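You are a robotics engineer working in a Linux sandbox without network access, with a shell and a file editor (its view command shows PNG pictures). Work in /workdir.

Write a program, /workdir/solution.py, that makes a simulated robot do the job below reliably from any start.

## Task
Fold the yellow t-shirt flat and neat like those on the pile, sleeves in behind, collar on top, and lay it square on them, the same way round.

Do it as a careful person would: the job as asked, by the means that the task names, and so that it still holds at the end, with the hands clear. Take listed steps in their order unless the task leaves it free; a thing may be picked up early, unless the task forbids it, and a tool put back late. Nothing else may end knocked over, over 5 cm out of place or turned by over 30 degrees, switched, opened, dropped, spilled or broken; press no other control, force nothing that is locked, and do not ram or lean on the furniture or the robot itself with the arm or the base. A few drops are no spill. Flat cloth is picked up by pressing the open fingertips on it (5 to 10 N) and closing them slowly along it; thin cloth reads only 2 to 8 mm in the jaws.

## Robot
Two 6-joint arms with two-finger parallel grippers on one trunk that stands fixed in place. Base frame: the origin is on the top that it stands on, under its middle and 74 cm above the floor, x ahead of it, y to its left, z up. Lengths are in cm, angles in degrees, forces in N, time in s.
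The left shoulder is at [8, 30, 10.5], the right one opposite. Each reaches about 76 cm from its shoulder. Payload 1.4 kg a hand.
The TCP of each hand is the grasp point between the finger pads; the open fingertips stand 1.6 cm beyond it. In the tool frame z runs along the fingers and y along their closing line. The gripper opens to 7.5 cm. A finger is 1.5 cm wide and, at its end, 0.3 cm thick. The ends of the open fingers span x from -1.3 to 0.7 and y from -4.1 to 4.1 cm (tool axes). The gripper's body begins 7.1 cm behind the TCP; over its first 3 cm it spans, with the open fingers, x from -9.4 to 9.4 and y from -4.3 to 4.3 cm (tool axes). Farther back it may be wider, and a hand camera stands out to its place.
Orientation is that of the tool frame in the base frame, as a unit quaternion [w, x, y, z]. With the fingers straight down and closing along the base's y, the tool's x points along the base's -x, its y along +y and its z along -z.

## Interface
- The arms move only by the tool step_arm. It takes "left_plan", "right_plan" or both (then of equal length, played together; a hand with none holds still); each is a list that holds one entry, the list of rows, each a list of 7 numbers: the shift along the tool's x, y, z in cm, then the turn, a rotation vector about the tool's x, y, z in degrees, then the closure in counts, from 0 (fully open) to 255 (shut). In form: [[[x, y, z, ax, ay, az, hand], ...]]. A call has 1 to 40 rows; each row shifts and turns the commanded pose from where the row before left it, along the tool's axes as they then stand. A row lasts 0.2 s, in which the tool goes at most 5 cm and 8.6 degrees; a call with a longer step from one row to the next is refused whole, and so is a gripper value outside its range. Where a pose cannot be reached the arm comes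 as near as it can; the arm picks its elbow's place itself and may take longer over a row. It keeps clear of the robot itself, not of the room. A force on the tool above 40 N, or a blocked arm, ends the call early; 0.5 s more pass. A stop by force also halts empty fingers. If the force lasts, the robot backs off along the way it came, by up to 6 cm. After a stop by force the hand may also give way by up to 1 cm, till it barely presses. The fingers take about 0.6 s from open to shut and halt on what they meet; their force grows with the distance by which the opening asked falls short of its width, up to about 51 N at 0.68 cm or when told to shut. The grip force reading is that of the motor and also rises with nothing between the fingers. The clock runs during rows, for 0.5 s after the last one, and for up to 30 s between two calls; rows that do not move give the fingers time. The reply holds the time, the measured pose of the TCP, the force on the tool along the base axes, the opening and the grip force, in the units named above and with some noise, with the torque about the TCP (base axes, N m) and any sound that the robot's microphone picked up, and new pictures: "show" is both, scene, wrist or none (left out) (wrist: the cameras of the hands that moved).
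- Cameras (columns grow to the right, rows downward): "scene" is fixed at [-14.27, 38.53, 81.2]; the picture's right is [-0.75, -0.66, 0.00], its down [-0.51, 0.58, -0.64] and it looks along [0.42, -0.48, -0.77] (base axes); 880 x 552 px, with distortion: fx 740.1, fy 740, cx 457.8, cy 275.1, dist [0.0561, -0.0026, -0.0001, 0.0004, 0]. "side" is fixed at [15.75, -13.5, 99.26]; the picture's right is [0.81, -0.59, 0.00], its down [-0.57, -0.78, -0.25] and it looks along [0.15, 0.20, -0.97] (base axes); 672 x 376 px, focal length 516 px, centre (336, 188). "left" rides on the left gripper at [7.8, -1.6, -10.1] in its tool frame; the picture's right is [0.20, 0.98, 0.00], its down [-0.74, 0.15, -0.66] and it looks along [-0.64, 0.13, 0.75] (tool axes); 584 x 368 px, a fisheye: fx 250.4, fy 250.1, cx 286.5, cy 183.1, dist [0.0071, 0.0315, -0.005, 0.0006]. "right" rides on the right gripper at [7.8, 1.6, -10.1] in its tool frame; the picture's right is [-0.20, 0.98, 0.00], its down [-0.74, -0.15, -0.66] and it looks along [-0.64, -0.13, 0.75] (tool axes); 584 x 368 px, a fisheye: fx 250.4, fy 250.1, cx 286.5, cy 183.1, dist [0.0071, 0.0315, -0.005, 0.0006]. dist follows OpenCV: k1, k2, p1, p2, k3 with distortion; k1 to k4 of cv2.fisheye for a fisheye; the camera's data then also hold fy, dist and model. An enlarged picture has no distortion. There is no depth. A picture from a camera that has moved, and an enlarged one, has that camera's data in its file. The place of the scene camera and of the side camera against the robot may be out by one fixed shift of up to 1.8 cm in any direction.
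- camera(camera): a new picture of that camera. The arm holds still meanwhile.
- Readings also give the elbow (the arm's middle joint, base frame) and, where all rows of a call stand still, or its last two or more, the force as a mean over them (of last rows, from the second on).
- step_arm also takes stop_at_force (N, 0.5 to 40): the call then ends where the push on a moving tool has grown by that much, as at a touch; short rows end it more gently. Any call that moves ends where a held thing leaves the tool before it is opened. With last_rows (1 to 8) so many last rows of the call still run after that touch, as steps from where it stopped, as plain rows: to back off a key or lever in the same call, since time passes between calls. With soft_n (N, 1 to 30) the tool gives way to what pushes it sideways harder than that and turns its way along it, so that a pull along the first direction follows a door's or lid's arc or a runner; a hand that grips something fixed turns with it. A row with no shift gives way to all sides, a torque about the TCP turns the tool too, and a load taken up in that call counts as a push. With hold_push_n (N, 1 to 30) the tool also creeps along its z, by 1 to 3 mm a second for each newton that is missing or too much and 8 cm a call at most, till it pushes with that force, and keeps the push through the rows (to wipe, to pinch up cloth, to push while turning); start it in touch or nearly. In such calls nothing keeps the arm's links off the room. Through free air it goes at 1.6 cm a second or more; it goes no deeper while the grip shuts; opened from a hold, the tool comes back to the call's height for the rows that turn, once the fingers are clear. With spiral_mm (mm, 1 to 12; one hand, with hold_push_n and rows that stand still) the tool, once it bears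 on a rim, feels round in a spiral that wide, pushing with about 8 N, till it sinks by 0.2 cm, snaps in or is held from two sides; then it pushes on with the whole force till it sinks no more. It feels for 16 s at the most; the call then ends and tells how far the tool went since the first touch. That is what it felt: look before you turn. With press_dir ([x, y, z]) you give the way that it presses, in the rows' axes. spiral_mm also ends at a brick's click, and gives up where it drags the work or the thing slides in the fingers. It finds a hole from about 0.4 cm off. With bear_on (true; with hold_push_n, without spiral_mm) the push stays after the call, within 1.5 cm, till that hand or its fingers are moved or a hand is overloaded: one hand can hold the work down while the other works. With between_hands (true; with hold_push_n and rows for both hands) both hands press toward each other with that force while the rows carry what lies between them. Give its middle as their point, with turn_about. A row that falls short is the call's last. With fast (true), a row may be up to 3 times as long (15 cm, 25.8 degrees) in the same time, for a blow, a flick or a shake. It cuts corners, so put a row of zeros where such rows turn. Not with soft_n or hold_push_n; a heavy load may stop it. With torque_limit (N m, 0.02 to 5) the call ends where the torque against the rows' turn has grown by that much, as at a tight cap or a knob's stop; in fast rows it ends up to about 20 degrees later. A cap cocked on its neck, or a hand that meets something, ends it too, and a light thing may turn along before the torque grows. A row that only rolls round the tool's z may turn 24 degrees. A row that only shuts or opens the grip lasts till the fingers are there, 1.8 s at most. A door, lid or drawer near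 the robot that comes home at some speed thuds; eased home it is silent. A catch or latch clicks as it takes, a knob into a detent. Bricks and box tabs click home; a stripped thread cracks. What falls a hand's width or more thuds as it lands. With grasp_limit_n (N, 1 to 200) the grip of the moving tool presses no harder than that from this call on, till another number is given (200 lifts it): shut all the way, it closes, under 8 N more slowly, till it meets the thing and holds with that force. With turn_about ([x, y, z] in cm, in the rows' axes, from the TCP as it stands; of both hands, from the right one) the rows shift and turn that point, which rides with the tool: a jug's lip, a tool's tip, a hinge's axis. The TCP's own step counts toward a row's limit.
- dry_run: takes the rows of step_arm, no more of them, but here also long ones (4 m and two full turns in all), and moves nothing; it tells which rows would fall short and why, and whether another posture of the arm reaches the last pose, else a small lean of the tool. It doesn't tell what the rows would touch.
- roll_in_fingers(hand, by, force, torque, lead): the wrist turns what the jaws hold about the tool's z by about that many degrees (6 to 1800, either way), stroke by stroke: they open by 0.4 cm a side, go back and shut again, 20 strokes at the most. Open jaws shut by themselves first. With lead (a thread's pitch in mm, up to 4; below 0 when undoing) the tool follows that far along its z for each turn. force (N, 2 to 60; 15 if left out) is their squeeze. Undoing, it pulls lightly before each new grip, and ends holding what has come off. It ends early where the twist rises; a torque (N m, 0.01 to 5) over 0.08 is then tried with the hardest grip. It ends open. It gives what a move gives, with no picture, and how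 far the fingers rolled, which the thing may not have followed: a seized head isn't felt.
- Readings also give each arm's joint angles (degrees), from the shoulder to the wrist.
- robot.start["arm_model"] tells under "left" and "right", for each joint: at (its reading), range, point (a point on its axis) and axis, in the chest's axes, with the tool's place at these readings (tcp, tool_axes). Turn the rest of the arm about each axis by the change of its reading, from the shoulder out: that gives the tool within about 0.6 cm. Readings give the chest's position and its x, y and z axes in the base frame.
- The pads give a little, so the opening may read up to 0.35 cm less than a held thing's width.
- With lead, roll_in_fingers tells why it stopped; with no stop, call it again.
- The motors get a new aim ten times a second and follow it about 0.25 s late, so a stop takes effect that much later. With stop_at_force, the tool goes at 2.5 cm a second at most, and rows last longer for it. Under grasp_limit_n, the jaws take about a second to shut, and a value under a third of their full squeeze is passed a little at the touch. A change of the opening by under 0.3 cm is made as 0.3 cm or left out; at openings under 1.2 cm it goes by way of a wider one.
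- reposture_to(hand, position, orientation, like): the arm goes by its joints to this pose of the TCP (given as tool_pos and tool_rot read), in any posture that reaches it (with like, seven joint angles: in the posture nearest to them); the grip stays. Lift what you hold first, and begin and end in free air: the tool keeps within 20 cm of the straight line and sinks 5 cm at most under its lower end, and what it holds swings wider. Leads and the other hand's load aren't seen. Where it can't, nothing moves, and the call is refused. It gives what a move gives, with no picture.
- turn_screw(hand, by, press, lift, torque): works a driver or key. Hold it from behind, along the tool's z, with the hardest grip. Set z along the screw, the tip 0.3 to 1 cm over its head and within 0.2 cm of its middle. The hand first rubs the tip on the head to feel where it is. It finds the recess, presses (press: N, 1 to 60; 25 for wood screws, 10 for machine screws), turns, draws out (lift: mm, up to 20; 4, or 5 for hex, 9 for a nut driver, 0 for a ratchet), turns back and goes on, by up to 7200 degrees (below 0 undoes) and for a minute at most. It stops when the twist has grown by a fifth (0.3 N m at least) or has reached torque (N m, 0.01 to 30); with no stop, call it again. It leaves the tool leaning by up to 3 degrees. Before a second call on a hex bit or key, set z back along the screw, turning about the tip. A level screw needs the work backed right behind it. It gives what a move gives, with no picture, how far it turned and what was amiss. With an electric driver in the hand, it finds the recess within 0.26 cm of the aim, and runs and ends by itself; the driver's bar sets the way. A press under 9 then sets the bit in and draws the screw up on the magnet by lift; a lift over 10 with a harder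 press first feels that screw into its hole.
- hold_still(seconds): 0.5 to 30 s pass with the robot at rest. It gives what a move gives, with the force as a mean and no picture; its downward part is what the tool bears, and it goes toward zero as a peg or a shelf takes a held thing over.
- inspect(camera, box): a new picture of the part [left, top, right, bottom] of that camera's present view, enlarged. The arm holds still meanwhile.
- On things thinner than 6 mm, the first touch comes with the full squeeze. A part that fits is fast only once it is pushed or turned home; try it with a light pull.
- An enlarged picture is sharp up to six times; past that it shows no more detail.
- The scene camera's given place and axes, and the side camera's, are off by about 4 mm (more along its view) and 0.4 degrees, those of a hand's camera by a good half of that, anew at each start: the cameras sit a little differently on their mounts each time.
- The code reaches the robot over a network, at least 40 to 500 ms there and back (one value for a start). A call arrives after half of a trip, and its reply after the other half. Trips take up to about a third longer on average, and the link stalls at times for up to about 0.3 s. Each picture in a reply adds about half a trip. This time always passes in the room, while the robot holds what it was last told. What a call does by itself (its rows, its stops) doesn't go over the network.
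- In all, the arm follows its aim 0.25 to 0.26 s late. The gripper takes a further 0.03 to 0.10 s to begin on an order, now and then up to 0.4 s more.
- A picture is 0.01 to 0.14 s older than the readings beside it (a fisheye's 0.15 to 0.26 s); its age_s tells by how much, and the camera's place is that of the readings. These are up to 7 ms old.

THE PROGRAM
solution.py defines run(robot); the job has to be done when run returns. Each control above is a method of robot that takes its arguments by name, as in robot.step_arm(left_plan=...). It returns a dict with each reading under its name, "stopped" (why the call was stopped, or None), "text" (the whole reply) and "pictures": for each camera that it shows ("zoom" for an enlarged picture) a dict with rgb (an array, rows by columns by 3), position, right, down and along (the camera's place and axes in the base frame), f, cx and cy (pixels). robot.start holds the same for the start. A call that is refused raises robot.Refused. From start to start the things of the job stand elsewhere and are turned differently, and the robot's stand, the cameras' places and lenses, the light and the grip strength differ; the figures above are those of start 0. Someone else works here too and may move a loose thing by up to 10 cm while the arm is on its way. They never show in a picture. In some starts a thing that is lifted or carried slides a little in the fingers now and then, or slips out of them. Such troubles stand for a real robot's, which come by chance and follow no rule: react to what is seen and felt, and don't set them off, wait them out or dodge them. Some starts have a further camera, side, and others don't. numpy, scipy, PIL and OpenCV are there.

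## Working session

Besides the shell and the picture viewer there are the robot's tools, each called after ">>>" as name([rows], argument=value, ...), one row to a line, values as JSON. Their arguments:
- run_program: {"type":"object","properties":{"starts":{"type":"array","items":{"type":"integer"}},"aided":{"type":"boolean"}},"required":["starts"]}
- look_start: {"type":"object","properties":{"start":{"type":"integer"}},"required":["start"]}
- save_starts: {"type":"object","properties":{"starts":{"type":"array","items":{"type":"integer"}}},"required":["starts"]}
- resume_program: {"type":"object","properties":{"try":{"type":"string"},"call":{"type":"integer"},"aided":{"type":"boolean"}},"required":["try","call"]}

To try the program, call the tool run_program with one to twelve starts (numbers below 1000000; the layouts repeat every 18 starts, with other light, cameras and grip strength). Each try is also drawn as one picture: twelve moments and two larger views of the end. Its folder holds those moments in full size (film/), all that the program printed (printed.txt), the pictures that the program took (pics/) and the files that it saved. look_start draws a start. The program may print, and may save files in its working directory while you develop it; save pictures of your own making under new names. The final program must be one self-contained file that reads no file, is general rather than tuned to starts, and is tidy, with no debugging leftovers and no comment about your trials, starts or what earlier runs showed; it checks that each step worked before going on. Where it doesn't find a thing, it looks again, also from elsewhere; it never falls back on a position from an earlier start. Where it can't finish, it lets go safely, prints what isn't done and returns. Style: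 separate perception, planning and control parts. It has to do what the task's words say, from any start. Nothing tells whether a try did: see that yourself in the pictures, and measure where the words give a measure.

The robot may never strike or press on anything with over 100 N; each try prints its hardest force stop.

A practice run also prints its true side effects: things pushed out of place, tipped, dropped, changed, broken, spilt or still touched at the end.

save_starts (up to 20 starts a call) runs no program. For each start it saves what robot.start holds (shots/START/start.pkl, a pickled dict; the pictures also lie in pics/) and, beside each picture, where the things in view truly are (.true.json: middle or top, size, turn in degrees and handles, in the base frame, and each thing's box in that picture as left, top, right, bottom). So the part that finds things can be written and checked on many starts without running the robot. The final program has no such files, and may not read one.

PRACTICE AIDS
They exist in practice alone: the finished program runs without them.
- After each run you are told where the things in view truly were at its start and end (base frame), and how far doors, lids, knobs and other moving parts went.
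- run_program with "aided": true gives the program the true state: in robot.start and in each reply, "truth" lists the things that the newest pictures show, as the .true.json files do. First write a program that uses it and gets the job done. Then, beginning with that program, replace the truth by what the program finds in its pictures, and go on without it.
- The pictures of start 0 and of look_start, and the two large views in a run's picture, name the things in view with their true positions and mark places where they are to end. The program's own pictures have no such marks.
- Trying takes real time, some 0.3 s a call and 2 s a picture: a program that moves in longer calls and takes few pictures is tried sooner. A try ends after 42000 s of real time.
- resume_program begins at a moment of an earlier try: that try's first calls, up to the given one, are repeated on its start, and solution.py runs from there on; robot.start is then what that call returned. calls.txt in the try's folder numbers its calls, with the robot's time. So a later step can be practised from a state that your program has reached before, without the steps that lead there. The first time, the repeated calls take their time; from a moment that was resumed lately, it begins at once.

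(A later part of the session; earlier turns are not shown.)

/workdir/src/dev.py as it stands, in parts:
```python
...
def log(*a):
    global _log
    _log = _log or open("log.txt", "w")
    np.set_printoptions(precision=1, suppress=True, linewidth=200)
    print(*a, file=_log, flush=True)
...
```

>>> run_program(starts=[116,118,123,125,114,109,139,140,124,120,113,112], aided=true)

```text
start 116: the program ran to its end; ended at 582 s after 273 calls; force stops 0; side effects: none; picture: runs/047_start116/film.png
truly, at the start (base frame, cm): yellow t-shirt middle [21.7, 1.7, 3.6], its own corners (two of the hem, then the upper outer ends) [[22.6, 2.3, 2.4], [22.3, 3.1, 0.1], [18.5, -1.9, 0.1], [22.9, 11.9, 0.1]], the middle of its top edge [15.6, 5.2, 0.5], 18% lying open; folded teal t-shirt middle [29.6, 50.5, 3.1], turned 111.0 degrees; folded red t-shirt middle [29.4, 51.2, 1.0], turned 108.0 degrees
truly, at the end (base frame, cm): yellow t-shirt middle [30.1, 0.8, 0.5], its own corners (two of the hem, then the upper outer ends) [[43.9, -21.9, 0.8], [52.6, 6.2, -5.1], [29.9, 18.3, 0.1], [16.7, -16.8, 2.6]], the middle of its top edge [18.1, 8.3, 1.5], 80% lying open; folded teal t-shirt middle [29.6, 50.5, 3.1], turned 111.0 degrees; sun cap middle [-8.0, 59.0, 4.7], turned 160.0 degrees
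Not done: cap.

start 118: the program ran to its end; ended at 558 s after 297 calls; force stops 0; side effects: none; picture: runs/047_start118/film.png
truly, at the start (base frame, cm): yellow t-shirt middle [18.2, 6.5, 3.6], its own corners (two of the hem, then the upper outer ends) [[18.9, 7.2, 2.4], [18.4, 7.9, 0.1], [15.9, 2.2, 0.1], [17.1, 16.6, 0.1]], the middle of its top edge [11.4, 8.5, 0.5], 18% lying open; folded teal t-shirt middle [24.9, 44.8, 3.1], turned 93.0 degrees; folded red t-shirt middle [24.8, 45.5, 1.0], turned 90.0 degrees
truly, at the end (base frame, cm): yellow t-shirt middle [26.8, 45.1, 5.4], its own corners (two of the hem, then the upper outer ends) [[17.8, 38.7, 4.4], [18.8, 48.4, 4.9], [24.1, 40.1, 5.1], [23.0, 48.1, 5.7]], the middle of its top edge [15.1, 41.9, 4.3], 30% lying open; folded teal t-shirt middle [24.9, 44.8, 3.1], turned 93.0 degrees; folded red t-shirt middle [24.8, 45.5, 1.0], turned 90.0 degrees

start 123: the program ran to its end; ended at 714 s after 369 calls; force stops 0; side effects: none; picture: runs/047_start123/film.png
truly, at the start (base frame, cm): yellow t-shirt middle [19.7, 7.1, 3.6], its own corners (two of the hem, then the upper outer ends) [[20.3, 8.0, 2.4], [19.6, 8.6, 0.1], [18.2, 2.5, 0.1], [16.6, 16.8, 0.1]], the middle of its top edge [12.7, 7.8, 0.5], 18% lying open; folded teal t-shirt middle [24.2, 48.2, 3.1], turned 99.0 degrees; folded red t-shirt middle [24.0, 48.4, 1.0], turned 97.0 degrees
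truly, at the end (base frame, cm): yellow t-shirt middle [26.1, 47.7, 5.4], its own corners (two of the hem, then the upper outer ends) [[17.8, 43.0, 4.5], [18.4, 52.4, 4.5], [22.7, 42.9, 5.6], [23.4, 54.6, 5.2]], the middle of its top edge [13.9, 46.2, 4.4], 29% lying open; folded teal t-shirt middle [24.2, 48.2, 3.1], turned 99.0 degrees; folded red t-shirt middle [24.0, 48.4, 1.0], turned 97.0 degrees
Not done: cap.

start 125: the program ran to its end; ended at 566 s after 275 calls; force stops 0; side effects: none; picture: runs/047_start125/film.png
truly, at the start (base frame, cm): yellow t-shirt middle [16.6, 7.1, 3.6], its own corners (two of the hem, then the upper outer ends) [[17.3, 7.8, 2.4], [16.8, 8.6, 0.1], [14.1, 3.0, 0.1], [15.8, 17.3, 0.1]], the middle of its top edge [9.9, 9.4, 0.5], 18% lying open; folded teal t-shirt middle [24.7, 54.4, 3.1], turned 112.0 degrees; folded red t-shirt middle [24.5, 55.1, 1.0], turned 109.0 degrees
truly, at the end (base frame, cm): yellow t-shirt middle [25.7, 3.3, 0.5], its own corners (two of the hem, then the upper outer ends) [[17.9, -19.6, 0.8], [37.9, -18.0, 0.2], [46.6, 13.7, -0.3], [26.8, 13.3, 0.8]], the middle of its top edge [22.1, 23.0, 0.2], 76% lying open; folded teal t-shirt middle [24.7, 54.4, 3.1], turned 112.0 degrees; folded red t-shirt middle [24.5, 55.1, 1.0], turned 109.0 degrees
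Not done: cap.

start 114: the program ran to its end; ended at 652 s after 349 calls; force stops 0; side effects: none; picture: runs/047_start114/film.png
truly, at the start (base frame, cm): yellow t-shirt middle [27.6, 12.0, 3.6], its own corners (two of the hem, then the upper outer ends) [[28.2, 12.8, 2.4], [27.6, 13.4, 0.1], [25.6, 7.6, 0.1], [25.6, 22.0, 0.1]], the middle of its top edge [20.6, 13.4, 0.5], 18% lying open; folded teal t-shirt middle [22.9, 51.5, 3.1], turned 111.0 degrees; folded red t-shirt middle [22.7, 52.2, 1.0], turned 109.0 degrees
truly, at the end (base frame, cm): yellow t-shirt middle [23.5, 54.4, 5.3], its own corners (two of the hem, then the upper outer ends) [[15.5, 49.6, 4.8], [13.7, 56.4, 4.7], [21.9, 50.1, 5.4], [18.8, 60.0, 5.1]], the middle of its top edge [12.2, 50.0, 4.3], 28% lying open; folded teal t-shirt middle [22.3, 53.0, 3.1], turned 109.0 degrees; folded red t-shirt middle [22.7, 52.2, 1.0], turned 109.0 degrees; sun cap middle [-8.0, 69.0, 4.7], turned 160.0 degrees

start 109: the program ran to its end; ended at 573 s after 299 calls; force stops 0; side effects: none; picture: runs/047_start109/film.png
truly, at the start (base frame, cm): yellow t-shirt middle [21.8, 1.8, 3.6], its own corners (two of the hem, then the upper outer ends) [[22.5, 2.5, 2.4], [22.0, 3.2, 0.1], [19.4, -2.4, 0.1], [20.8, 11.9, 0.1]], the middle of its top edge [15.1, 3.9, 0.5], 18% lying open; folded teal t-shirt middle [29.3, 37.1, 3.1], turned 97.0 degrees; folded red t-shirt middle [29.1, 37.5, 1.0], turned 94.0 degrees
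truly, at the end (base frame, cm): yellow t-shirt middle [30.3, 38.2, 5.5], its own corners (two of the hem, then the upper outer ends) [[21.9, 32.4, 5.3], [21.3, 42.2, 4.6], [26.9, 33.4, 5.6], [26.0, 42.8, 5.2]], the middle of its top edge [19.4, 33.7, 4.3], 28% lying open; folded teal t-shirt middle [29.3, 37.1, 3.1], turned 97.0 degrees; folded red t-shirt middle [29.1, 37.5, 1.0], turned 94.0 degrees; sun cap middle [-8.0, 59.0, 4.7], turned 160.0 degrees
Not done: cap.

start 139: the program ran to its end; ended at 655 s after 297 calls; force stops 0; side effects: none; picture: runs/047_start139/film.png
truly, at the start (base frame, cm): yellow t-shirt middle [25.9, 9.7, 3.6], its own corners (two of the hem, then the upper outer ends) [[26.0, 10.7, 2.4], [25.2, 11.0, 0.1], [26.3, 4.9, 0.1], [19.2, 17.5, 0.1]], the middle of its top edge [19.1, 7.6, 0.5], 18% lying open; folded teal t-shirt middle [30.0, 35.5, 3.1], turned 110.0 degrees; folded red t-shirt middle [29.7, 36.1, 1.0], turned 107.0 degrees
truly, at the end (base frame, cm): yellow t-shirt middle [30.9, 37.4, 5.4], its own corners (two of the hem, then the upper outer ends) [[24.4, 29.3, 5.0], [21.9, 40.1, 4.3], [29.0, 30.7, 6.2], [25.6, 41.3, 5.2]], the middle of its top edge [19.6, 31.5, 4.3], 29% lying open; folded teal t-shirt middle [29.9, 35.5, 3.1], turned 110.0 degrees; folded red t-shirt middle [29.7, 36.1, 1.0], turned 107.0 degrees

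start 140: the program ran to its end; ended at 575 s after 259 calls; force stops 0; side effects: none; picture: runs/047_start140/film.png
truly, at the start (base frame, cm): yellow t-shirt middle [27.5, 13.2, 3.6], its own corners (two of the hem, then the upper outer ends) [[28.0, 14.1, 2.4], [27.3, 14.7, 0.1], [26.5, 8.5, 0.1], [23.6, 22.6, 0.1]], the middle of its top edge [20.5, 13.3, 0.5], 18% lying open; folded teal t-shirt middle [21.2, 49.9, 3.1], turned 103.0 degrees; folded red t-shirt middle [21.0, 50.1, 1.0], turned 101.0 degrees
truly, at the end (base frame, cm): yellow t-shirt middle [21.6, -0.5, 0.7], its own corners (two of the hem, then the upper outer ends) [[19.5, 24.8, 0.7], [28.7, 3.1, 0.6], [16.4, -24.6, 0.6], [38.9, 11.3, 0.8]], the middle of its top edge [31.4, -13.8, 0.2], 59% lying open; folded teal t-shirt middle [20.8, 50.8, 3.1], turned 105.0 degrees; folded red t-shirt middle [21.0, 50.1, 1.0], turned 101.0 degrees
Not done: cap.

start 124: the program ran to its end; ended at 581 s after 322 calls; force stops 1, the hardest at 40 N; side effects: none; picture: runs/047_start124/film.png
truly, at the start (base frame, cm): yellow t-shirt middle [25.1, 10.5, 3.6], its own corners (two of the hem, then the upper outer ends) [[25.4, 11.5, 2.4], [24.7, 12.0, 0.1], [24.5, 5.7, 0.1], [20.2, 19.5, 0.1]], the middle of its top edge [18.0, 9.9, 0.5], 18% lying open; folded teal t-shirt middle [28.2, 37.3, 3.1], turned 85.0 degrees; folded red t-shirt middle [28.4, 38.6, 1.0], turned 82.0 degrees
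truly, at the end (base frame, cm): yellow t-shirt middle [25.2, -3.6, 0.6], its own corners (two of the hem, then the upper outer ends) [[43.8, 14.4, 0.2], [48.2, -16.3, 1.2], [16.3, -27.2, 2.1], [10.3, 17.1, 1.3]], the middle of its top edge [22.6, -4.1, 0.8], 75% lying open; folded teal t-shirt middle [28.2, 37.3, 3.1], turned 85.0 degrees; folded red t-shirt middle [28.4, 38.6, 1.0], turned 82.0 degrees; sun cap middle [-8.0, 59.0, 4.7], turned 160.0 degrees
Not done: cap.

start 120: the program ran to its end; ended at 523 s after 271 calls; force stops 0; side effects: none; picture: runs/047_start120/film.png
truly, at the start (base frame, cm): yellow t-shirt middle [22.8, 16.3, 3.6], its own corners (two of the hem, then the upper outer ends) [[23.2, 17.3, 2.4], [22.5, 17.8, 0.1], [21.8, 11.6, 0.1], [18.5, 25.6, 0.1]], the middle of its top edge [15.7, 16.2, 0.5], 18% lying open; folded teal t-shirt middle [17.7, 57.3, 3.1], turned 99.0 degrees; folded red t-shirt middle [17.4, 57.5, 1.0], turned 96.0 degrees
truly, at the end (base frame, cm): yellow t-shirt middle [19.7, 57.1, 5.3], its own corners (two of the hem, then the upper outer ends) [[12.5, 53.4, 5.2], [11.0, 60.4, 4.8], [17.0, 50.0, 5.4], [16.8, 59.4, 5.2]], the middle of its top edge [7.4, 55.7, 4.3], 30% lying open; folded teal t-shirt middle [17.7, 57.3, 3.1], turned 99.0 degrees; folded red t-shirt middle [17.4, 57.5, 1.0], turned 96.0 degrees; sun cap middle [-13.0, 64.0, 4.7], turned 160.0 degrees

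start 113: the program ran to its end; ended at 579 s after 275 calls; force stops 0; side effects: none; picture: runs/047_start113/film.png
truly, at the start (base frame, cm): yellow t-shirt middle [18.6, 6.3, 3.6], its own corners (two of the hem, then the upper outer ends) [[19.3, 7.0, 2.4], [18.8, 7.7, 0.1], [16.2, 2.1, 0.1], [17.6, 16.4, 0.1]], the middle of its top edge [11.9, 8.4, 0.5], 18% lying open; folded teal t-shirt middle [18.0, 56.5, 3.1], turned 82.0 degrees; folded red t-shirt middle [18.3, 57.9, 1.0], turned 79.0 degrees
truly, at the end (base frame, cm): yellow t-shirt middle [26.0, -4.9, 0.6], its own corners (two of the hem, then the upper outer ends) [[40.2, 14.8, 0.2], [16.7, 18.7, 0.5], [26.4, -14.1, 0.9], [44.6, -17.2, 0.3]], the middle of its top edge [19.0, -23.5, 0.2], 75% lying open; folded teal t-shirt middle [17.9, 58.1, 3.1], turned 81.0 degrees; folded red t-shirt middle [18.3, 58.0, 1.0], turned 79.0 degrees
Not done: cap.

start 112: the program ran to its end; ended at 492 s after 278 calls; force stops 0; side effects: none; picture: runs/047_start112/film.png
truly, at the start (base frame, cm): yellow t-shirt middle [22.9, 13.6, 3.6], its own corners (two of the hem, then the upper outer ends) [[23.3, 14.5, 2.4], [22.6, 15.0, 0.1], [22.1, 8.8, 0.1], [18.4, 22.8, 0.1]], the middle of its top edge [15.8, 13.2, 0.5], 18% lying open; folded teal t-shirt middle [29.6, 41.6, 3.1], turned 61.0 degrees; folded red t-shirt middle [30.3, 41.8, 1.0], turned 59.0 degrees
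truly, at the end (base frame, cm): yellow t-shirt middle [30.9, 41.2, 5.4], its own corners (two of the hem, then the upper outer ends) [[21.3, 43.6, 4.8], [23.4, 50.3, 4.7], [26.1, 38.6, 5.6], [30.2, 47.3, 5.2]], the middle of its top edge [20.4, 44.9, 4.3], 28% lying open; folded teal t-shirt middle [29.6, 41.6, 3.1], turned 61.0 degrees; folded red t-shirt middle [30.3, 41.8, 1.0], turned 59.0 degrees
```

```bash
cd /workdir && python tmp/res.py 047 2>&1 | grep -vE "^   (stands|NOTE turnover|shut)" | cut -c1-170
```

```text
## runs/047_start109 Not done: cap.
   slab [36.4 20.1] -112.0 packet 22.3x19.0 tp-0.1 sk-0.3 ov0.3 f0.96 c0.8
   down [10.3  4.5  6.2] 0.92 [ 3.5 -3.8  5.4] [4.3 6.  5. ] [ 8.7 -3.6  5.6] [9.  5.3 6.4] [ 1.3 -2.3  4.4]
   NOTE slide 0.0
   TRUE edges [ 1.5  0.6 -0.6 -0.2] centre [1.  0.9] neck [ 1.2 -2.3] hem [ 3.5 -3.8] [4.1 6. ] top 9.9
   NOTE edges [-0.7  0.4 -0.1  2. ] creases 7.125 flaw 0.81
   TRUE edges [ 2.1  0.1 -0.5  0.7] centre [1.1 1. ] neck [ 1.2 -2.2] hem [ 3.5 -3.8] [4.1 6. ] top 8.9
   NOTE edges [-0.7  0.4  0.1  2.2] creases 0.0 flaw 0.88
## runs/047_start112 
   slab [35.4 23. ] -108.4 packet 21.7x19.0 tp1.5 sk0.8 ov0.4 f0.95 c0.8
   down [9.9 4.  6.6] 0.76 [ 4.2 -4.3  4.9] [3.3 2.6 4.7] [ 9.4 -5.5  6.6] [8.9 3.2 5.8] [ 1.5 -4.1  4.3]
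   NOTE slide 0.0
   TRUE edges [ 1.6 -1.4 -0.9 -1.2] centre [ 1.  -1.4] neck [ 1.4 -4.1] hem [ 4.2 -4.4] [3.2 2.7] top 11.8
   NOTE edges [-0.5 -1.8 -0.7 -0.4] creases 21.8125 flaw 1.98
   TRUE edges [ 1.5 -1.  -0.8 -0.6] centre [ 1.2 -0.8] neck [ 1.4 -3.7] hem [ 4.2 -4.3] [3.3 3.1] top 9.5
   NOTE edges [-0.5 -1.5 -0.5 -0.1] creases 12.0625 flaw 1.1
   TRUE edges [ 2.  -1.  -0.7 -0.6] centre [ 1.2 -0.7] neck [ 1.3 -3.4] hem [ 4.2 -4.2] [3.2 3.3] top 8.3
   NOTE edges [-0.3 -1.4 -0.3  0.3] creases 7.0 flaw 0.71
   TRUE edges [ 2.  -0.7 -0.7 -0.6] centre [ 1.2 -0.6] neck [ 1.4 -3.3] hem [ 4.2 -4.2] [3.2 3.3] top 8.1
   NOTE edges [-0.4 -1.3 -0.3  0.4] creases 3.75 flaw 0.64
   slab [34.3 22.5] -106.2 packet 21.5x18.9 tp0.0 sk1.5 ov0.4 f0.95 c0.8
   down [10.4  4.4  6.5] 0.82 [ 3.3 -2.4  4.8] [2.  2.6 5.5] [ 9.9 -4.4  5.6] [9.1 4.  6.4] [ 1.9 -1.7  4.3]
   NOTE slide 0.0
   TRUE edges [ 2.5 -0.2 -0.6  0.5] centre [1.3 0.1] neck [ 1.8 -1.6] hem [ 3.2 -2.3] [1.8 4.6] top 9.4
   NOTE edges [-0.  -0.6 -0.1  1.1] creases 13.5625 flaw 1.23
   TRUE edges [ 2.5 -0.2 -0.6  0.5] centre [1.3 0.1] neck [ 1.8 -1.6] hem [ 3.2 -2.3] [1.8 4.6] top 9.4
   NOTE edges [ 0.  -0.5  0.   1.1] creases 15.1875 flaw 1.38
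   TRUE edges [ 2.5 -0.2 -0.6  0.5] centre [1.3 0.1] neck [ 1.8 -1.6] hem [ 3.2 -2.3] [1.8 4.6] top 9.4
   NOTE edges [-0.  -0.6 -0.   1.1] creases 5.75 flaw 0.57
## runs/047_start113 Not done: cap.
   slab [36.6 20.7] -114.0 packet 21.4x19.5 tp-1.1 sk0.3 ov0.3 f0.96 c0.8
   PILE [-0.3  1.6] -1.0
   down [8.4 4.4 6.4] 0.73 [ 4.8 -6.3  5.4] [3.1 1.5 4.7] [ 9.4 -4.8  6.2] [8.1 3.  4.6] [ 2.  -5.9  5.1]
   NOTE slide 1.7803187295314404
   TRUE edges [ 2.2 -1.4  1.  -0.2] centre [ 1.8 -1.2] neck [ 2.6 -6.1] hem [ 5.1 -6.5] [3.4 2.2] top 8.1
   NOTE edges [ 0.3 -3.4  1.8 -0. ] creases 5.8125 flaw 1.35
   TRUE edges [ 2.2 -1.4  1.  -0.2] centre [ 1.8 -1.2] neck [ 2.6 -6.1] hem [ 5.1 -6.5] [3.4 2.2] top 8.1
   NOTE edges [ 0.2 -3.4  1.6 -0. ] creases 7.625 flaw 1.37
   TRUE edges [ 2.1 -1.4  1.  -0.1] centre [ 1.8 -1.2] neck [ 2.6 -6.1] hem [ 5.  -6.5] [3.4 2.2] top 7.8
   NOTE edges [ 0.3 -3.4  1.6  0.1] creases 5.9375 flaw 1.36
   TROUBLE a hand holds no cloth
   TROUBLE a pose was out of reach
   TROUBLE a hand holds only one layer
## runs/047_start114 
   slab [ 36.  -22.5] 112.1 packet 20.9x19.9 tp0.1 sk0.9 ov0.6 f0.96 c-0.2
   PILE [-0.1  1.5] -2.0
   down [10.8  3.6  6.8] 0.7 [ 1.3 -8.   4.9] [1.8 1.1 5.3] [ 9.9 -6.   4.7] [10.5  0.6  5.4] [ 2.  -2.2  5. ]
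   NOTE slide 1.414929463754651
   PILE [-0.   1.6] -2.0
   TRUE edges [ 1.6 -1.9 -0.5 -1.9] centre [ 1.  -2.6] neck [ 2.  -3.2] hem [ 1.5 -9. ] [1.7 0.4] top 9.8
   NOTE edges [ 0.2 -3.3 -0.6 -1.1] creases 18.25 flaw 1.66
   TRUE edges [ 1.6 -1.9 -0.5 -1.9] centre [ 1.1 -2.5] neck [ 1.9 -3.1] hem [ 1.5 -9. ] [1.6 0.4] top 8.5
   NOTE edges [-0.  -3.1 -0.4 -0.8] creases 10.0 flaw 1.26
   TRUE edges [ 1.6 -1.9 -0.5 -1.9] centre [ 1.1 -2.5] neck [ 1.9 -3.1] hem [ 1.5 -9. ] [1.6 0.4] top 8.5
   NOTE edges [-0.  -3.1 -0.4 -0.8] creases 8.5625 flaw 1.23
   TRUE edges [ 1.6 -1.8 -0.5 -1.9] centre [ 1.1 -2.4] neck [ 1.9 -3.1] hem [ 1.5 -9. ] [1.6 0.4] top 8.4
   NOTE edges [-0.  -3.1 -0.4 -0.8] creases 8.4375 flaw 1.23
   slab [35.5 22.7] -106.1 packet 22.8x18.5 tp1.1 sk0.5 ov0.4 f0.96 c1.0
   down [11.1  5.7  7.1] 0.85 [3.9 0.9 4.7] [4.5 7.9 4.3] [10.  -1.   5.4] [10.   7.4  8. ] [0.9 1.6 4.3]
   NOTE slide 0.0
   TRUE edges [ 0.   0.  -0.8  0.9] centre [1.1 0.1] neck [ 0.9 -0.4] hem [ 3.9 -1. ] [4.2 5.8] top 12.3
   NOTE edges [-1.  -0.9 -0.1  1.4] creases 32.375 flaw 2.94
   TRUE edges [ 0.6  0.1 -0.8  0.8] centre [1.5 0.6] neck [0.9 0. ] hem [ 3.9 -1. ] [4.4 6. ] top 9.2
   NOTE edges [-1.2 -0.5  0.5  1.8] creases 23.375 flaw 2.12
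   TRUE edges [ 0.6  0.1 -0.8  0.8] centre [1.5 0.6] neck [0.9 0. ] hem [ 3.9 -1. ] [4.4 6. ] top 9.2
   NOTE edges [-1.1 -0.6  0.5  1.7] creases 21.0 flaw 1.91
   TRUE edges [ 0.6  0.1 -0.6  1. ] centre [1.5 0.7] neck [1.  0.2] hem [ 3.9 -1. ] [4.4 6. ] top 8.7
   NOTE edges [-1.1 -0.5  0.6  1.7] creases 20.0 flaw 1.82
   TRUE edges [ 0.5  0.2 -0.3  1.2] centre [1.6 0.9] neck [0.9 0.5] hem [ 3.9 -1. ] [4.4 6. ] top 8.0
   NOTE edges [-1.  -0.6  0.8  1.6] creases 6.25 flaw 0.66
## runs/047_start116 Not done: cap.
   slab [37.3 22.4] -116.2 packet 21.5x20.0 tp-1.3 sk0.5 ov0.2 f0.95 c0.6
   down [12.7  6.5  6.1] 0.76 [ 2.8 -7.8  5.3] [3.7 2.  4.7] [ 9.1 -4.   5.7] [9.  2.5 5.3] [ 1.7 -3.4  4.3]
   NOTE slide 0.0
   TRUE edges [ 2.2 -1.7 -0.8 -0.6] centre [ 0.8 -1. ] neck [ 1.6 -3.4] hem [ 2.8 -7.8] [3.7 2. ] top 8.9
   NOTE edges [-0.5 -2.4 -0.6  0.7] creases 10.0 flaw 0.98
   TRUE edges [ 2.2 -1.7 -0.8 -0.6] centre [ 0.8 -1. ] neck [ 1.6 -3.4] hem [ 2.8 -7.8] [3.7 2. ] top 8.9
   NOTE edges [-0.6 -2.4 -0.7  0.6] creases 4.25 flaw 0.96
   TROUBLE a hand holds only one layer
   TROUBLE a hand holds no cloth
## runs/047_start118 
   slab [36.4 22.7] -108.7 packet 21.7x19.0 tp-0.2 sk0.0 ov0.2 f0.96 c1.0
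   down [9.9 5.3 5.9] 0.9 [ 2.7 -2.5  4.9] [2.4 4.5 4.9] [10.  -2.2  5.4] [9.2 6.1 7.7] [ 2.  -1.4  4.7]
   NOTE slide 0.0
   TRUE edges [1.4 0.5 0.4 3.7] centre [1.1 2.2] neck [ 1.9 -1.3] hem [ 2.7 -2.5] [2.3 4.8] top 7.6
   NOTE edges [-0.3 -0.2  1.   4. ] creases 3.6875 flaw 1.6
   TROUBLE a pose was out of reach
   slab [ 34.2 -22.1] 108.5 packet 22.0x18.8 tp-0.8 sk-1.1 ov0.4 f0.94 c0.0
   down [10.1  3.7  6.2] 0.84 [ 4.1 -5.9  4.4] [5.4 3.3 5. ] [10.4 -4.8  5.1] [9.6 2.9 5.9] [ 1.4 -3.   4.3]
   NOTE slide 0.0
   TRUE edges [ 2.3 -0.5  0.4  0.3] centre [1.9 0.2] neck [ 1.5 -2.5] hem [ 4.  -5.7] [5.6 3.9] top 8.7
   NOTE edges [-0.7 -2.1  1.5  1. ] creases 16.75 flaw 1.52
   TRUE edges [ 2.3 -0.5  0.4  0.2] centre [1.9 0.2] neck [ 1.5 -2.4] hem [ 4.  -5.7] [5.5 3.9] top 8.1
   NOTE edges [-0.8 -1.9  1.5  1.3] creases 6.25 flaw 0.77
## runs/047_start120 
   slab [ 36.8 -22.3] 111.3 packet 22.4x18.7 tp0.9 sk0.9 ov0.8 f0.95 c-0.8
   down [9.4 4.1 6.6] 0.78 [ 4.6 -4.3  4.6] [3.5 3.3 5.2] [10.2 -6.7  5.3] [9.1 2.2 4.9] [ 0.9 -1.5  4.3]
   NOTE slide 0.050337941745380754
   TRUE edges [-0.6 -0.9 -0.3  0. ] centre [ 1.  -0.2] neck [ 0.8 -1.2] hem [ 4.5 -4.3] [3.6 3.9] top 9.0
   NOTE edges [-1.7 -1.5  0.5  0.8] creases 25.0 flaw 2.27
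   TRUE edges [-0.6 -0.7 -0.3  0.2] centre [ 1.  -0.1] neck [ 0.8 -1.2] hem [ 4.5 -4.3] [3.6 4. ] top 8.4
   NOTE edges [-1.7 -1.4  0.4  1. ] creases 11.6875 flaw 1.06
   TRUE edges [-0.6 -0.6 -0.3  0.3] centre [ 1.  -0.1] neck [ 0.9 -1. ] hem [ 4.5 -4.3] [3.6 4. ] top 8.2
   NOTE edges [-1.7 -1.3  0.5  1. ] creases 8.125 flaw 0.74
   TRUE edges [-0.6 -0.5 -0.2  0.3] centre [1.1 0.2] neck [ 0.9 -0.6] hem [ 4.5 -4.3] [3.6 4.1] top 7.8
   NOTE edges [-1.8 -1.1  0.8  1. ] creases 3.5625 flaw 0.72
   slab [ 36.2 -22.3] 107.8 packet 22.9x18.6 tp1.3 sk-0.2 ov0.3 f0.96 c-0.8
   down [9.8 3.8 6.5] 0.86 [ 5.8 -3.2  5.2] [5.2 3.3 5.1] [ 9.6 -7.1  5.3] [10.8  2.   4.8] [ 1.  -0.8  4.3]
   NOTE slide 0.10788004237359206
   TRUE edges [ 2.  -0.4 -0.  -1.2] centre [ 1.9 -0.6] neck [ 1.1 -0.1] hem [ 5.7 -3.1] [5.3 4.1] top 8.0
   NOTE edges [-0.9 -1.7  2.   0.7] creases 8.5 flaw 0.79
   TRUE edges [ 2.  -0.4 -0.  -1.2] centre [ 1.9 -0.6] neck [ 1.1 -0.1] hem [ 5.7 -3.1] [5.3 4.1] top 8.0
   NOTE edges [-0.9 -1.6  2.   0.7] creases 5.625 flaw 0.84
   TRUE edges [ 2.1 -0.3  0.2 -1.2] centre [ 1.9 -0.5] neck [1. 0.] hem [ 5.7 -3. ] [5.3 4.1] top 7.7
   NOTE edges [-0.9 -1.6  1.9  0.7] creases 2.5 flaw 0.84
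## runs/047_start123 Not done: cap.
   slab [35.4 23.5] -102.4 packet 23.3x18.4 tp0.7 sk-0.2 ov0.4 f0.96 c0.4
   down [11.   2.2  7. ] 0.88 [ 5.2 -3.3  4.5] [7.7 3.6 5.7] [ 8.6 -5.4  6. ] [11.4  4.7  9.1] [ 0.5 -1.2  4.3]
   NOTE slide 0.0
   TRUE edges [-1.7 -1.   0.4 -0.7] centre [ 2.  -0.7] neck [ 0.5 -0.9] hem [ 5.1 -3.2] [7.9 4.6] top 10.3
   NOTE edges [-2.3 -1.3  2.7  1. ] creases 8.5 flaw 1.09
   TRUE edges [-1.7 -1.   0.4 -0.7] centre [ 2.  -0.7] neck [ 0.5 -0.9] hem [ 5.1 -3.2] [7.9 4.6] top 10.3
   NOTE edges [-2.2 -1.6  2.7  0.9] creases 9.375 flaw 1.09
   TRUE edges [-1.7 -1.   0.4 -0.7] centre [ 2.  -0.7] neck [ 0.5 -0.9] hem [ 5.1 -3.2] [7.9 4.6] top 10.3
   NOTE edges [-2.2 -1.6  2.5  0.9] creases 8.125 flaw 1.11
   TRUE edges [-1.6 -1.   1.  -0.4] centre [ 2.1 -0.5] neck [ 0.5 -0.6] hem [ 5.1 -3.2] [7.9 4.6] top 9.4
   NOTE edges [-2.1 -1.5  2.8  0.9] creases 6.375 flaw 1.13
   TROUBLE a hand holds only one layer
   slab [36.5 22.7] -106.5 packet 23.1x19.3 tp0.1 sk-0.8 ov0.5 f0.95 c0.0
   down [11.   2.3  7.2] 0.82 [ 4.3 -4.1  4.5] [6.6 4.6 5.6] [ 9.1 -5.1  5.6] [11.2  4.2  8.1] [ 0.9 -0.8  4.4]
   NOTE slide 0.0
   TRUE edges [ 0.  -1.6 -1.1  0.9] centre [ 1.4 -1.4] neck [ 0.9 -0.8] hem [ 4.3 -4.1] [6.4 5.1] top 11.4
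   NOTE edges [-1.6 -2.3  0.6  1. ] creases 32.875 flaw 2.99
   TRUE edges [ 0.  -1.5 -0.9 -0.2] centre [ 1.7 -1. ] neck [ 0.8 -0.4] hem [ 4.3 -4.1] [6.4 5.1] top 10.8
   NOTE edges [-1.7 -2.3  0.7  0.8] creases 16.0 flaw 1.45
   TRUE edges [ 0.  -1.5 -0.9 -0.2] centre [ 1.7 -1. ] neck [ 0.8 -0.4] hem [ 4.3 -4.1] [6.4 5.1] top 10.8
   NOTE edges [-1.7 -2.3  0.4  0.8] creases 11.0625 flaw 1.01
## runs/047_start124 Not done: cap.
   slab [34.9 22.2] -107.1 packet 20.8x19.5 tp-0.3 sk0.3 ov0.3 f0.97 c1.0
   down [11.5  4.4  6.1] 0.79 [ 1.  -4.6  5. ] [1.1 4.9 4.5] [ 7.7 -4.4  6. ] [9.6 2.6 5.1] [ 0.8 -2.5  5.1]
   NOTE slide 0.0
   TRUE edges [ 1.5 -1.9 -2.2  1. ] centre [-0.  -0.9] neck [ 0.8 -2.4] hem [ 1.  -4.6] [1.1 5.1] top 9.5
   NOTE edges [-1.4 -2.4 -1.5  1. ] creases 12.3125 flaw 1.12
   TRUE edges [ 1.5 -1.7 -1.5  1.1] centre [ 0.1 -0.8] neck [ 0.8 -2.4] hem [ 1.  -4.5] [1.1 5.1] top 7.8
   NOTE edges [-0.8 -1.9 -0.8  1.4] creases 3.0625 flaw 0.94
   TROUBLE a hand holds no cloth
   slab [ 34.9 -22.4] 107.4 packet 22.4x19.7 tp0.0 sk-0.7 ov0.3 f0.96 c0.6
   down [11.6  4.6  6.1] 0.77 [ 3.4 -4.8  4.6] [3.8 4.  5. ] [ 9.1 -3.9  4.8] [9.6 0.7 5.5] [ 0.6 -2.5  4.3]
   NOTE slide 0.2417595933406066
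   TRUE edges [ 1.7 -1.3 -0.7  0.5] centre [ 1.1 -1.3] neck [ 0.6 -2.2] hem [ 3.4 -4.7] [3.9 4.2] top 8.7
   NOTE edges [-1.1 -3.2  0.2  0.1] creases 15.9375 flaw 1.45
   TRUE edges [ 1.7 -1.3 -0.7  0.5] centre [ 1.1 -1.3] neck [ 0.6 -2.2] hem [ 3.4 -4.7] [3.9 4.2] top 8.7
   NOTE edges [-0.9 -2.8  0.5  0.4] creases 8.5 flaw 1.13
   TRUE edges [ 1.7 -1.3 -0.7  0.5] centre [ 1.1 -1.3] neck [ 0.6 -2.2] hem [ 3.4 -4.7] [3.9 4.2] top 8.7
   NOTE edges [-1.  -2.9  0.5  0.4] creases 4.0 flaw 1.16
## runs/047_start125 Not done: cap.
   slab [33.9 22.2] -109.6 packet 21.5x19.5 tp0.1 sk0.5 ov0.3 f0.95 c0.6
   down [10.2  6.5  6.4] 0.84 [ 3.9 -4.6  5.8] [4.  6.7 4.4] [10.3 -2.3  5.7] [8.8 5.2 6.9] [ 2.2 -2.1  4.5]
   NOTE slide 0.0
   TRUE edges [ 3.   0.6 -0.4  1.7] centre [1.3 1.5] neck [ 2.1 -2. ] hem [ 3.9 -4.6] [3.7 6.7] top 9.7
   NOTE edges [0.4 0.2 0.2 3.2] creases 10.6875 flaw 1.28
   TRUE edges [ 3.   0.6 -0.4  1.7] centre [1.3 1.5] neck [ 2.1 -2. ] hem [ 3.9 -4.6] [3.7 6.7] top 9.7
   NOTE edges [0.3 0.5 0.2 3.4] creases 6.125 flaw 1.35
   TRUE edges [ 3.   0.6 -0.4  1.7] centre [1.3 1.5] neck [ 2.1 -2. ] hem [ 3.9 -4.6] [3.7 6.7] top 9.7
   NOTE edges [0.2 0.5 0.2 3.4] creases 7.875 flaw 1.35
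   TRUE edges [ 3.   0.6 -0.4  1.7] centre [1.3 1.5] neck [ 2.1 -2. ] hem [ 3.9 -4.6] [3.7 6.7] top 9.7
   NOTE edges [0.2 0.7 0.2 3.5] creases 2.875 flaw 1.38
   TROUBLE a hand holds no cloth
   TROUBLE a hand holds no cloth
   TROUBLE a hand holds only one layer
## runs/047_start139 
   slab [ 35.3 -22.6] 114.0 packet 20.7x19.0 tp-0.4 sk0.2 ov0.3 f0.96 c0.4
   down [10.5  4.2  6.1] 0.82 [ 1.7 -3.1  4.5] [3.3 2.8 4.9] [ 9.8 -3.7  4.7] [10.   3.2  6.9] [ 2.6 -0.3  4.5]
   NOTE slide 0.0
   TRUE edges [ 1.6  0.2 -1.   0.3] centre [1.1 0.2] neck [2.5 0.2] hem [ 1.6 -3.1] [3.4 3.3] top 8.2
   NOTE edges [ 0.2 -0.6 -0.8  1.1] creases 5.5 flaw 0.53
   TRUE edges [ 1.6  0.2 -1.   0.3] centre [1.2 0.3] neck [2.4 0.2] hem [ 1.6 -3.1] [3.4 3.4] top 7.9
   NOTE edges [ 0.4 -0.6 -0.5  1.2] creases 0.875 flaw 0.48
   TROUBLE a hand holds only one layer
   TROUBLE a hand holds only one layer
   slab [37.8 19.6] -115.8 packet 23.2x17.8 tp-0.9 sk-0.7 ov0.3 f0.96 c0.2
   PILE [-0.1  0. ] 0.0
   down [10.3  3.7  5.5] 0.82 [ 4. -4.  5.] [6.  5.6 4.6] [ 8.8 -4.6  6.3] [9.4 5.7 6.8] [ 0.2 -0.5  4.3]
   NOTE slide 0.0
   TRUE edges [ 0.9  1.4 -0.1  0.9] centre [1.  0.6] neck [ 0.4 -0.5] hem [ 4.1 -3.9] [5.5 7. ] top 11.0
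   NOTE edges [-1.7  0.7  0.2  2.4] creases 28.75 flaw 2.61
   TRUE edges [ 0.9  1.4 -0.1  0.6] centre [1.2 0.9] neck [ 0.4 -0.5] hem [ 4.1 -3.9] [5.5 7. ] top 9.4
   NOTE edges [-1.5  1.1  0.2  2.2] creases 20.1875 flaw 1.84
   TRUE edges [0.9 1.5 0.1 0.8] centre [1.3 1.1] neck [ 0.3 -0.4] hem [ 4.1 -3.9] [5.5 7. ] top 9.2
   NOTE edges [-1.4  1.3  0.1  2. ] creases 9.25 flaw 0.84
   TRUE edges [0.9 1.6 0.2 0.5] centre [1.4 1.3] neck [ 0.4 -0.3] hem [ 4.1 -3.9] [5.5 7.1] top 9.0
   NOTE edges [-1.5  1.4  0.2  2. ] creases 11.5 flaw 1.05
   TRUE edges [1.  1.8 0.3 0.9] centre [1.6 1.4] neck [ 0.4 -0.2] hem [ 4.2 -3.9] [5.5 7.1] top 8.3
   NOTE edges [-1.4  1.6  0.4  2. ] creases 4.625 flaw 0.81
## runs/047_start140 Not done: cap.
   slab [ 34.8 -22.2] 107.6 packet 21.2x18.2 tp-0.5 sk-0.7 ov0.3 f0.95 c-1.0
   PILE [-0.2  1. ] 2.0
   down [10.5  1.6  6.9] 0.86 [ 3.1 -6.7  4.7] [2.5 2.3 6.3] [ 9.8 -5.6  5.1] [9.5 2.6 6.4] [ 1.7 -1.9  4.5]
   NOTE slide 0.9627172754101775
   TRUE edges [ 3.5 -1.2 -0.3 -0.3] centre [ 1.2 -0.7] neck [ 1.8 -1.2] hem [ 2.9 -6.4] [2.7 3.4] top 9.1
   NOTE edges [-0.3 -1.9  0.4  0.3] creases 21.5 flaw 1.95
   TRUE edges [ 3.6 -1.1 -0.3 -0.3] centre [ 1.3 -0.7] neck [ 1.8 -1.1] hem [ 2.9 -6.4] [2.8 3.5] top 8.5
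   NOTE edges [ 0.1 -1.9  0.4  0.2] creases 6.75 flaw 0.77
   TRUE edges [ 3.5 -1.  -0.3 -0.2] centre [ 1.3 -0.7] neck [ 1.9 -1.1] hem [ 2.9 -6.3] [2.8 3.5] top 8.3
   NOTE edges [ 0.3 -1.9  0.5  0.2] creases 5.3125 flaw 0.76
   TROUBLE a hand holds no cloth
```

View /workdir/tmp/a.jpg

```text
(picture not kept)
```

```bash
cd /workdir && cat > tmp/seq.py <<'EOF'
import sys,glob,re
for d in sorted(glob.glob(f'runs/{sys.argv[1]}_*')):
    out=[];n=0
    for l in open(d+'/log.txt'):
        if l.startswith('STEP'):
            n+=1; s=l.split()[1]; t=l.split()[2]
            out.append({'survey':'S','open_up':'','fold_far_side':'F1','fold_hem':'F2','check_packet':'PK','carry':'c','check_pile':f'P({n})'}.get(s,s))
        m=re.match(r'== s\d+ (fold|corner|side|shoulder|sleeve) .*',l)
        if m: out[-1]={'fold':'f','corner':'k','side':'s','shoulder':'h','sleeve':'v'}[m[1]]+('1' if l.count('array')==1 else '')
        if l.startswith('NOTE flaw') and float(l.split()[2])>1: out[-1]+='['+l.split()[2]+']'
        if l.startswith('TROUBLE'): out[-1]+='!'+('L' if 'layer' in l else 'N' if 'no cloth' in l else 'R' if 'reach' in l else '?')
    print(d[5:],t,' '.join(out))
EOF
python tmp/seq.py 047; python tmp/seq.py 046; for s in 125 112 123 139 116; do grep -A1 "^== s.* laid" runs/047_start$s/log.txt | grep -oE "^== s[0-9]+ laid.*P[0-9]+|'corners.*" | paste - - | cut -c1-200; done; grep -B8 -A8 "force" runs/047_start124/log.txt | cut -c1-220 | head -40
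```

```text
047_start109 566.9 S k1 k1 k1 k1 k s f F1 F1 F2 k1 k s k k s f f F1[1.15] f v1 k s s h f f F1 F1 F2 F2 PK c c c c P(38) P(39)
047_start112 489.9 S k1 k1 k k s s f f F1 F2 F2 PK c c c P(17) P(18) P(19) P(20) k1 k s f f F1 F1 F2 F2 PK c c c P(34) P(35) P(36)
047_start113 576.5 S k1 k1 k!N k k s f f F1 F1 F2 F2 PK c c c P(18) P(19) P(20) k1 k!N k!R s s h f s f F1 F1[1.19] v1 k s f!L s 
047_start114 649.4 S k1 k s f F1 F1 F2 F2 PK c c c P(14) P(15) P(16) P(17) k1 k1 k s s f F1 F1 F2 F2[1.15] k1 k1 k s s h f F1 F1 F2 F2 PK c c c c P(44) P(45) P(46) P(47) P(48)
047_start116 578.7 S k1 k!R s s f F1 F1 F2 F2 F2 PK c c c c P(17) P(18) k1 k1 k s h f f!L s f f F1 F1 F2 F2[1.05] k1 k!N k k 
047_start118 554.8 S k1 k1 k1 k k s k s k h!R s f F1 F1 F2 F2 PK c c c P(22) k1 k1 k!R s f F1 F1 F2 F2 PK c c c P(36) P(37)
047_start120 519.3 S k1 k1 k s f f F1 F1 F2 F2 PK c c c P(16) P(17) P(18) P(19) k1 k s s f f F1 F1 F2 F2 PK c c c P(34) P(35) P(36)
047_start123 707.6 S k1 k1 k1 k k k!R k!R h!R k1 k s s f F1 F1 F2 F2 PK c c c c P(24) P(25) P(26) P(27) k1 k1 k k k s f!L s f f f F1 F1 F2 F2 PK c c c c P(48) P(49) P(50)
047_start124 578.0 S k1 k1 k s f f F1 F1 F2 F2 F2 PK c c c!? c P(18) P(19) k1 k!N k s f F1 F1 F2 F2 PK c c c P(33) P(34) P(35) k1 s s k k 
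047_start125 563.5 S k1 k1 k k s f s f s v1 s s f f F1 F1 F2 F2 PK c c c c P(25) P(26) P(27) P(28) k1 k s!N s!N h s f!L s f 
047_start139 651.6 S k1 k1 k1 k s f f F1 F2 F2 PK c c c P(16) P(17) k1 k s s h f!L s f!L s f F1 F2 F2 PK c c c c P(36) P(37) P(38) P(39) P(40)
047_start140 571.9 S k1 k1 k k f f F1 F1 F2 F2 PK c c c P(16) P(17) P(18) k1!N k1 k1 k s f F1 F1[1.06] s f F1[1.1] f f F1[1.93] f f F1[2.22] v1 k 
046_start189 300.0 S k1 k1 k s s f F1 F1 F2 F2 PK c c c P(16) P(17) P(18) P(19) P(20)
046_start207 285.5 S k1 k s k s f f F1 F1 F2 F2 PK c c c P(17) P(18)
046_start225 414.9 S k1 k1 k s f s f s f v1 k s f F1 F1 F2 F2 PK c c c P(23)
046_start241 315.3 S k1 k1 k s s f F1 F1 F2 F2 PK c c c c P(17) P(18) P(19)
046_start259 246.3 S k1 k1 k s s f F1 F1 F2 F2 PK c c c c P(17)
046_start277 267.4 S k1 k1 k k f f F1 F1 F2 F2 PK c c c c P(17) P(18) P(19)
046_start295 275.1 S k1 k1 k s k h k k1 k1 k s s h s s 
046_start313 292.0 S k1 k1 k s f!L s f F1 F1 F2 F2 PK c c c c P(18) P(19)
046_start331 309.6 S k1 k1 k s f f F1 F1 F2 F2 PK c c c c P(17) P(18) P(19) P(20)
046_start89 289.0 S k1 k1 k s s f f F1 F1 F2 F2 PK c c c c P(18) P(19) P(20) P(21) P(22)
046_start96 252.8 S k1 k k s s f F1 F1 F2 F2 F2 PK c c c P(17) P(18) P(19)
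046_start98 265.7 S k1 k1 k s!N s h f F1 F2[1.02] k1 k s s f!L f 
== s30 laid [-0.3  2. ] 5 P48	'corners': [[13.5, 61.4, 4.2], [20.2, 43.0, 7.3], [37.3, 52.8, 5.0], [28.8, 68.1, 7.9]], 'top_z': 9.7, 'lies_open': 0.27}
== s31 laid [-0.3  1.8] 5 P51	'corners': [[13.5, 61.4, 4.2], [20.2, 43.0, 7.3], [37.3, 52.8, 5.0], [28.8, 68.1, 7.9]], 'top_z': 9.7, 'lies_open': 0.27}
== s32 laid [-0.2  1.8] 6 P51	'corners': [[13.5, 61.4, 4.2], [20.2, 43.0, 7.3], [37.3, 52.8, 5.0], [28.8, 68.1, 7.9]], 'top_z': 9.7, 'lies_open': 0.27}
== s33 laid [-0.2  1.9] 5 P52	'corners': [[13.5, 61.4, 4.2], [20.2, 43.0, 7.3], [37.3, 52.8, 5.0], [28.8, 68.1, 7.9]], 'top_z': 9.7, 'lies_open': 0.27}
== s21 laid [-0.6 -1.2] -1 P41	'corners': [[15.7, 36.9, 5.5], [34.6, 28.9, 5.0], [37.5, 45.1, 7.5], [26.7, 52.6, 5.2]], 'top_z': 11.8, 'lies_open': 0.25}
== s22 laid [-0.5 -0.9] -0 P52	'corners': [[15.8, 37.3, 5.7], [34.7, 28.9, 5.1], [41.2, 44.7, 7.0], [27.1, 53.1, 5.3]], 'top_z': 9.5, 'lies_open': 0.27}
== s23 laid [-0.4 -0.8] 1 P54	'corners': [[16.3, 37.0, 5.4], [34.9, 29.0, 5.3], [42.0, 44.7, 5.5], [27.2, 53.1, 5.3]], 'top_z': 8.3, 'lies_open': 0.27}
== s24 laid [-0.4 -0.8] 1 P57	'corners': [[16.4, 37.3, 5.5], [34.9, 29.0, 5.3], [42.1, 44.6, 5.3], [27.2, 53.1, 5.3]], 'top_z': 8.1, 'lies_open': 0.27}
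== s41 laid [-0.1  0.3] 0 P55	'corners': [[17.1, 37.5, 4.7], [34.9, 28.8, 4.6], [41.9, 45.2, 7.6], [26.8, 54.5, 4.2]], 'top_z': 9.4, 'lies_open': 0.28}
== s42 laid [0.1 0.4] 0 P55	'corners': [[17.1, 37.5, 4.7], [34.9, 28.8, 4.6], [41.9, 45.2, 7.6], [26.8, 54.5, 4.2]], 'top_z': 9.4, 'lies_open': 0.28}
== s43 laid [-0.   0.4] 0 P56	'corners': [[17.1, 37.5, 4.7], [34.9, 28.8, 4.6], [41.9, 45.2, 7.6], [26.8, 54.5, 4.2]], 'top_z': 9.4, 'lies_open': 0.28}
== s29 laid [0.1 0.3] -11 P50	'corners': [[14.9, 55.6, 5.1], [12.1, 40.7, 4.8], [35.7, 39.4, 5.6], [34.9, 56.3, 6.8]], 'top_z': 10.3, 'lies_open': 0.28}
== s30 laid [0.2 0.2] -11 P52	'corners': [[14.9, 55.6, 5.1], [12.1, 40.7, 4.8], [35.7, 39.4, 5.6], [34.9, 56.3, 6.8]], 'top_z': 10.3, 'lies_open': 0.28}
== s31 laid [0.1 0.2] -11 P51	'corners': [[14.9, 55.6, 5.1], [12.1, 40.7, 4.8], [35.7, 39.4, 5.6], [34.9, 56.3, 6.8]], 'top_z': 10.3, 'lies_open': 0.28}
== s32 laid [0.1 0.3] -11 P54	'corners': [[14.9, 55.9, 5.1], [12.1, 41.2, 4.8], [35.7, 39.4, 5.6], [35.5, 56.4, 6.7]], 'top_z': 9.4, 'lies_open': 0.28}
== s57 laid [-2.1 -1.2] 2 P12	'corners': [[18.3, 57.7, 5.4], [14.0, 39.6, 5.7], [36.2, 38.9, 4.4], [26.8, 55.6, 6.9]], 'top_z': 11.4, 'lies_open': 0.25}
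== s58 laid [-0.6 -0.4] -10 P33	'corners': [[15.0, 56.1, 4.9], [14.0, 39.7, 5.7], [36.3, 39.0, 4.4], [30.4, 56.4, 6.1]], 'top_z': 10.8, 'lies_open': 0.27}
== s59 laid [-0.3 -0.4] -10 P44	'corners': [[15.0, 56.1, 4.9], [14.0, 39.7, 5.7], [36.3, 39.0, 4.4], [30.4, 56.4, 6.1]], 'top_z': 10.8, 'lies_open': 0.27}
== s21 laid [-0.2  0.1] -1 P44	'corners': [[19.2, 41.4, 6.6], [23.4, 24.9, 5.5], [43.0, 30.4, 4.5], [36.2, 48.1, 5.2]], 'top_z': 8.2, 'lies_open': 0.27}
== s22 laid [0.  0.2] -1 P45	'corners': [[18.6, 40.4, 7.2], [23.4, 24.9, 5.4], [43.0, 30.4, 4.6], [36.2, 48.1, 5.1]], 'top_z': 7.9, 'lies_open': 0.27}
== s45 laid [-2.6  1.2] 7 P18	'corners': [[18.5, 40.5, 6.5], [22.7, 24.3, 4.9], [43.0, 32.7, 4.9], [28.5, 46.0, 6.3]], 'top_z': 11.0, 'lies_open': 0.25}
== s46 laid [-1.5  1.6] 1 P26	'corners': [[18.3, 41.5, 4.7], [22.7, 24.3, 4.9], [43.0, 32.7, 4.9], [31.6, 46.8, 6.4]], 'top_z': 9.4, 'lies_open': 0.26}
== s47 laid [-1.1  1.7] 0 P38	'corners': [[18.1, 41.1, 4.9], [22.7, 24.4, 4.9], [43.1, 33.0, 5.0], [33.9, 47.9, 5.4]], 'top_z': 9.2, 'lies_open': 0.27}
== s48 laid [-0.8  1.7] 0 P48	'corners': [[18.1, 41.1, 4.9], [22.7, 24.5, 5.0], [43.1, 33.2, 5.1], [35.7, 48.2, 6.0]], 'top_z': 9.0, 'lies_open': 0.28}
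== s49 laid [-0.4  1.8] -0 P52	'corners': [[18.0, 41.3, 4.7], [22.7, 24.7, 5.0], [43.2, 33.2, 5.1], [36.0, 48.7, 7.2]], 'top_z': 8.3, 'lies_open': 0.29}
== s23 laid [-0.8 -0.9] 4 P48	'corners': [[18.4, 54.7, 5.6], [25.0, 36.8, 6.1], [43.2, 44.9, 4.9], [34.5, 61.9, 7.6]], 'top_z': 8.9, 'lies_open': 0.29}
== s24 laid [-0.8 -0.8] 4 P49	'corners': [[18.4, 54.7, 5.6], [25.0, 36.8, 6.1], [43.2, 44.9, 4.9], [34.5, 61.9, 7.6]], 'top_z': 8.9, 'lies_open': 0.29}
    left aim [ 24.2   6.7   2.9 -15.6  27.4  39.9   7.5] err [ 0.2 -0.   0.4] w 7.49 F [-0.4, 3.0, 0.2]
t=210.3 rows 2 sim 1.0 real 1 
    left aim [ 24.2   6.7   2.3 -15.6  27.4  39.9   7.5] err [ 0.1 -0.1  0.7] w 7.49 F [-2.2, 3.5, 1.6]
t=211.3 rows 2 sim 1.0 real 1 
    left aim [ 24.2   6.7   1.7 -15.6  27.4  39.9   7.5] err [ 0.1 -0.1  1.3] w 7.49 F [-0.6, 1.5, 5.5]
t=212.3 rows 2 sim 1.0 real 1 
    left aim [ 24.2   6.7   1.1 -15.6  27.4  39.9   7.5] err [ 0.2 -0.2  1.9] w 7.46 F [-1.2, 1.6, 6.7]
NOTE z0 0.48146431595691946
t=214.8 rows 16 sim 2.5 real 8 stopped in row 9 (left hand): the force on the tool passed its limit at 40 N (the readings are from after the stop); the commanded pose is now the measured one stops so far: 1, the hardest 
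    left aim [ 25.6  12.    2.  -15.6  27.4  39.9   0. ] err [-0.8 -1.6  1. ] w 7.49 F [-0.3, 1.5, 0.1]
TROUBLE stopped in row 9 (left hand): the force on the tool passed its limit at 40 N (the readings are from after the stop); the commanded pose is now the measured one
t=217.6 rows 10 sim 2.8 real 30  stops so far: 1, the hardest at 40 N
    left aim [ 31.   42.   14.  -10.    0.    0.    4.5] err [ 0.   0.3 -0.4] w 4.51 F [-4.1, -0.4, -2.7]
    right aim [ 31.  -42.   14.   10.    0.    0.    4.5] err [ 0.7 -0.1  0.8] w 4.54 F [0.2, -0.1, 0.6]
      truth [[17.0, 22.1, 0.7], [15.3, 14.0, 1.4], [23.5, 21.5, 0.5], [25.1, 14.8, 1.1]] neck [16.2, 19.8, 0.2] open 0.29 top 3.6
NOTE realigned left [-0.2  0.   0. ]
STEP carry 218.4
t=220.6 rows 8 sim 2.2 real 2  stops so far: 1, the hardest at 40 N
    left aim [26.  12.1  8.  82.1 -1.4 -9.9  0. ] err [ 0.1  0.3 -0. ] w 0.0 F [2.5, -1.0, 1.5]
```

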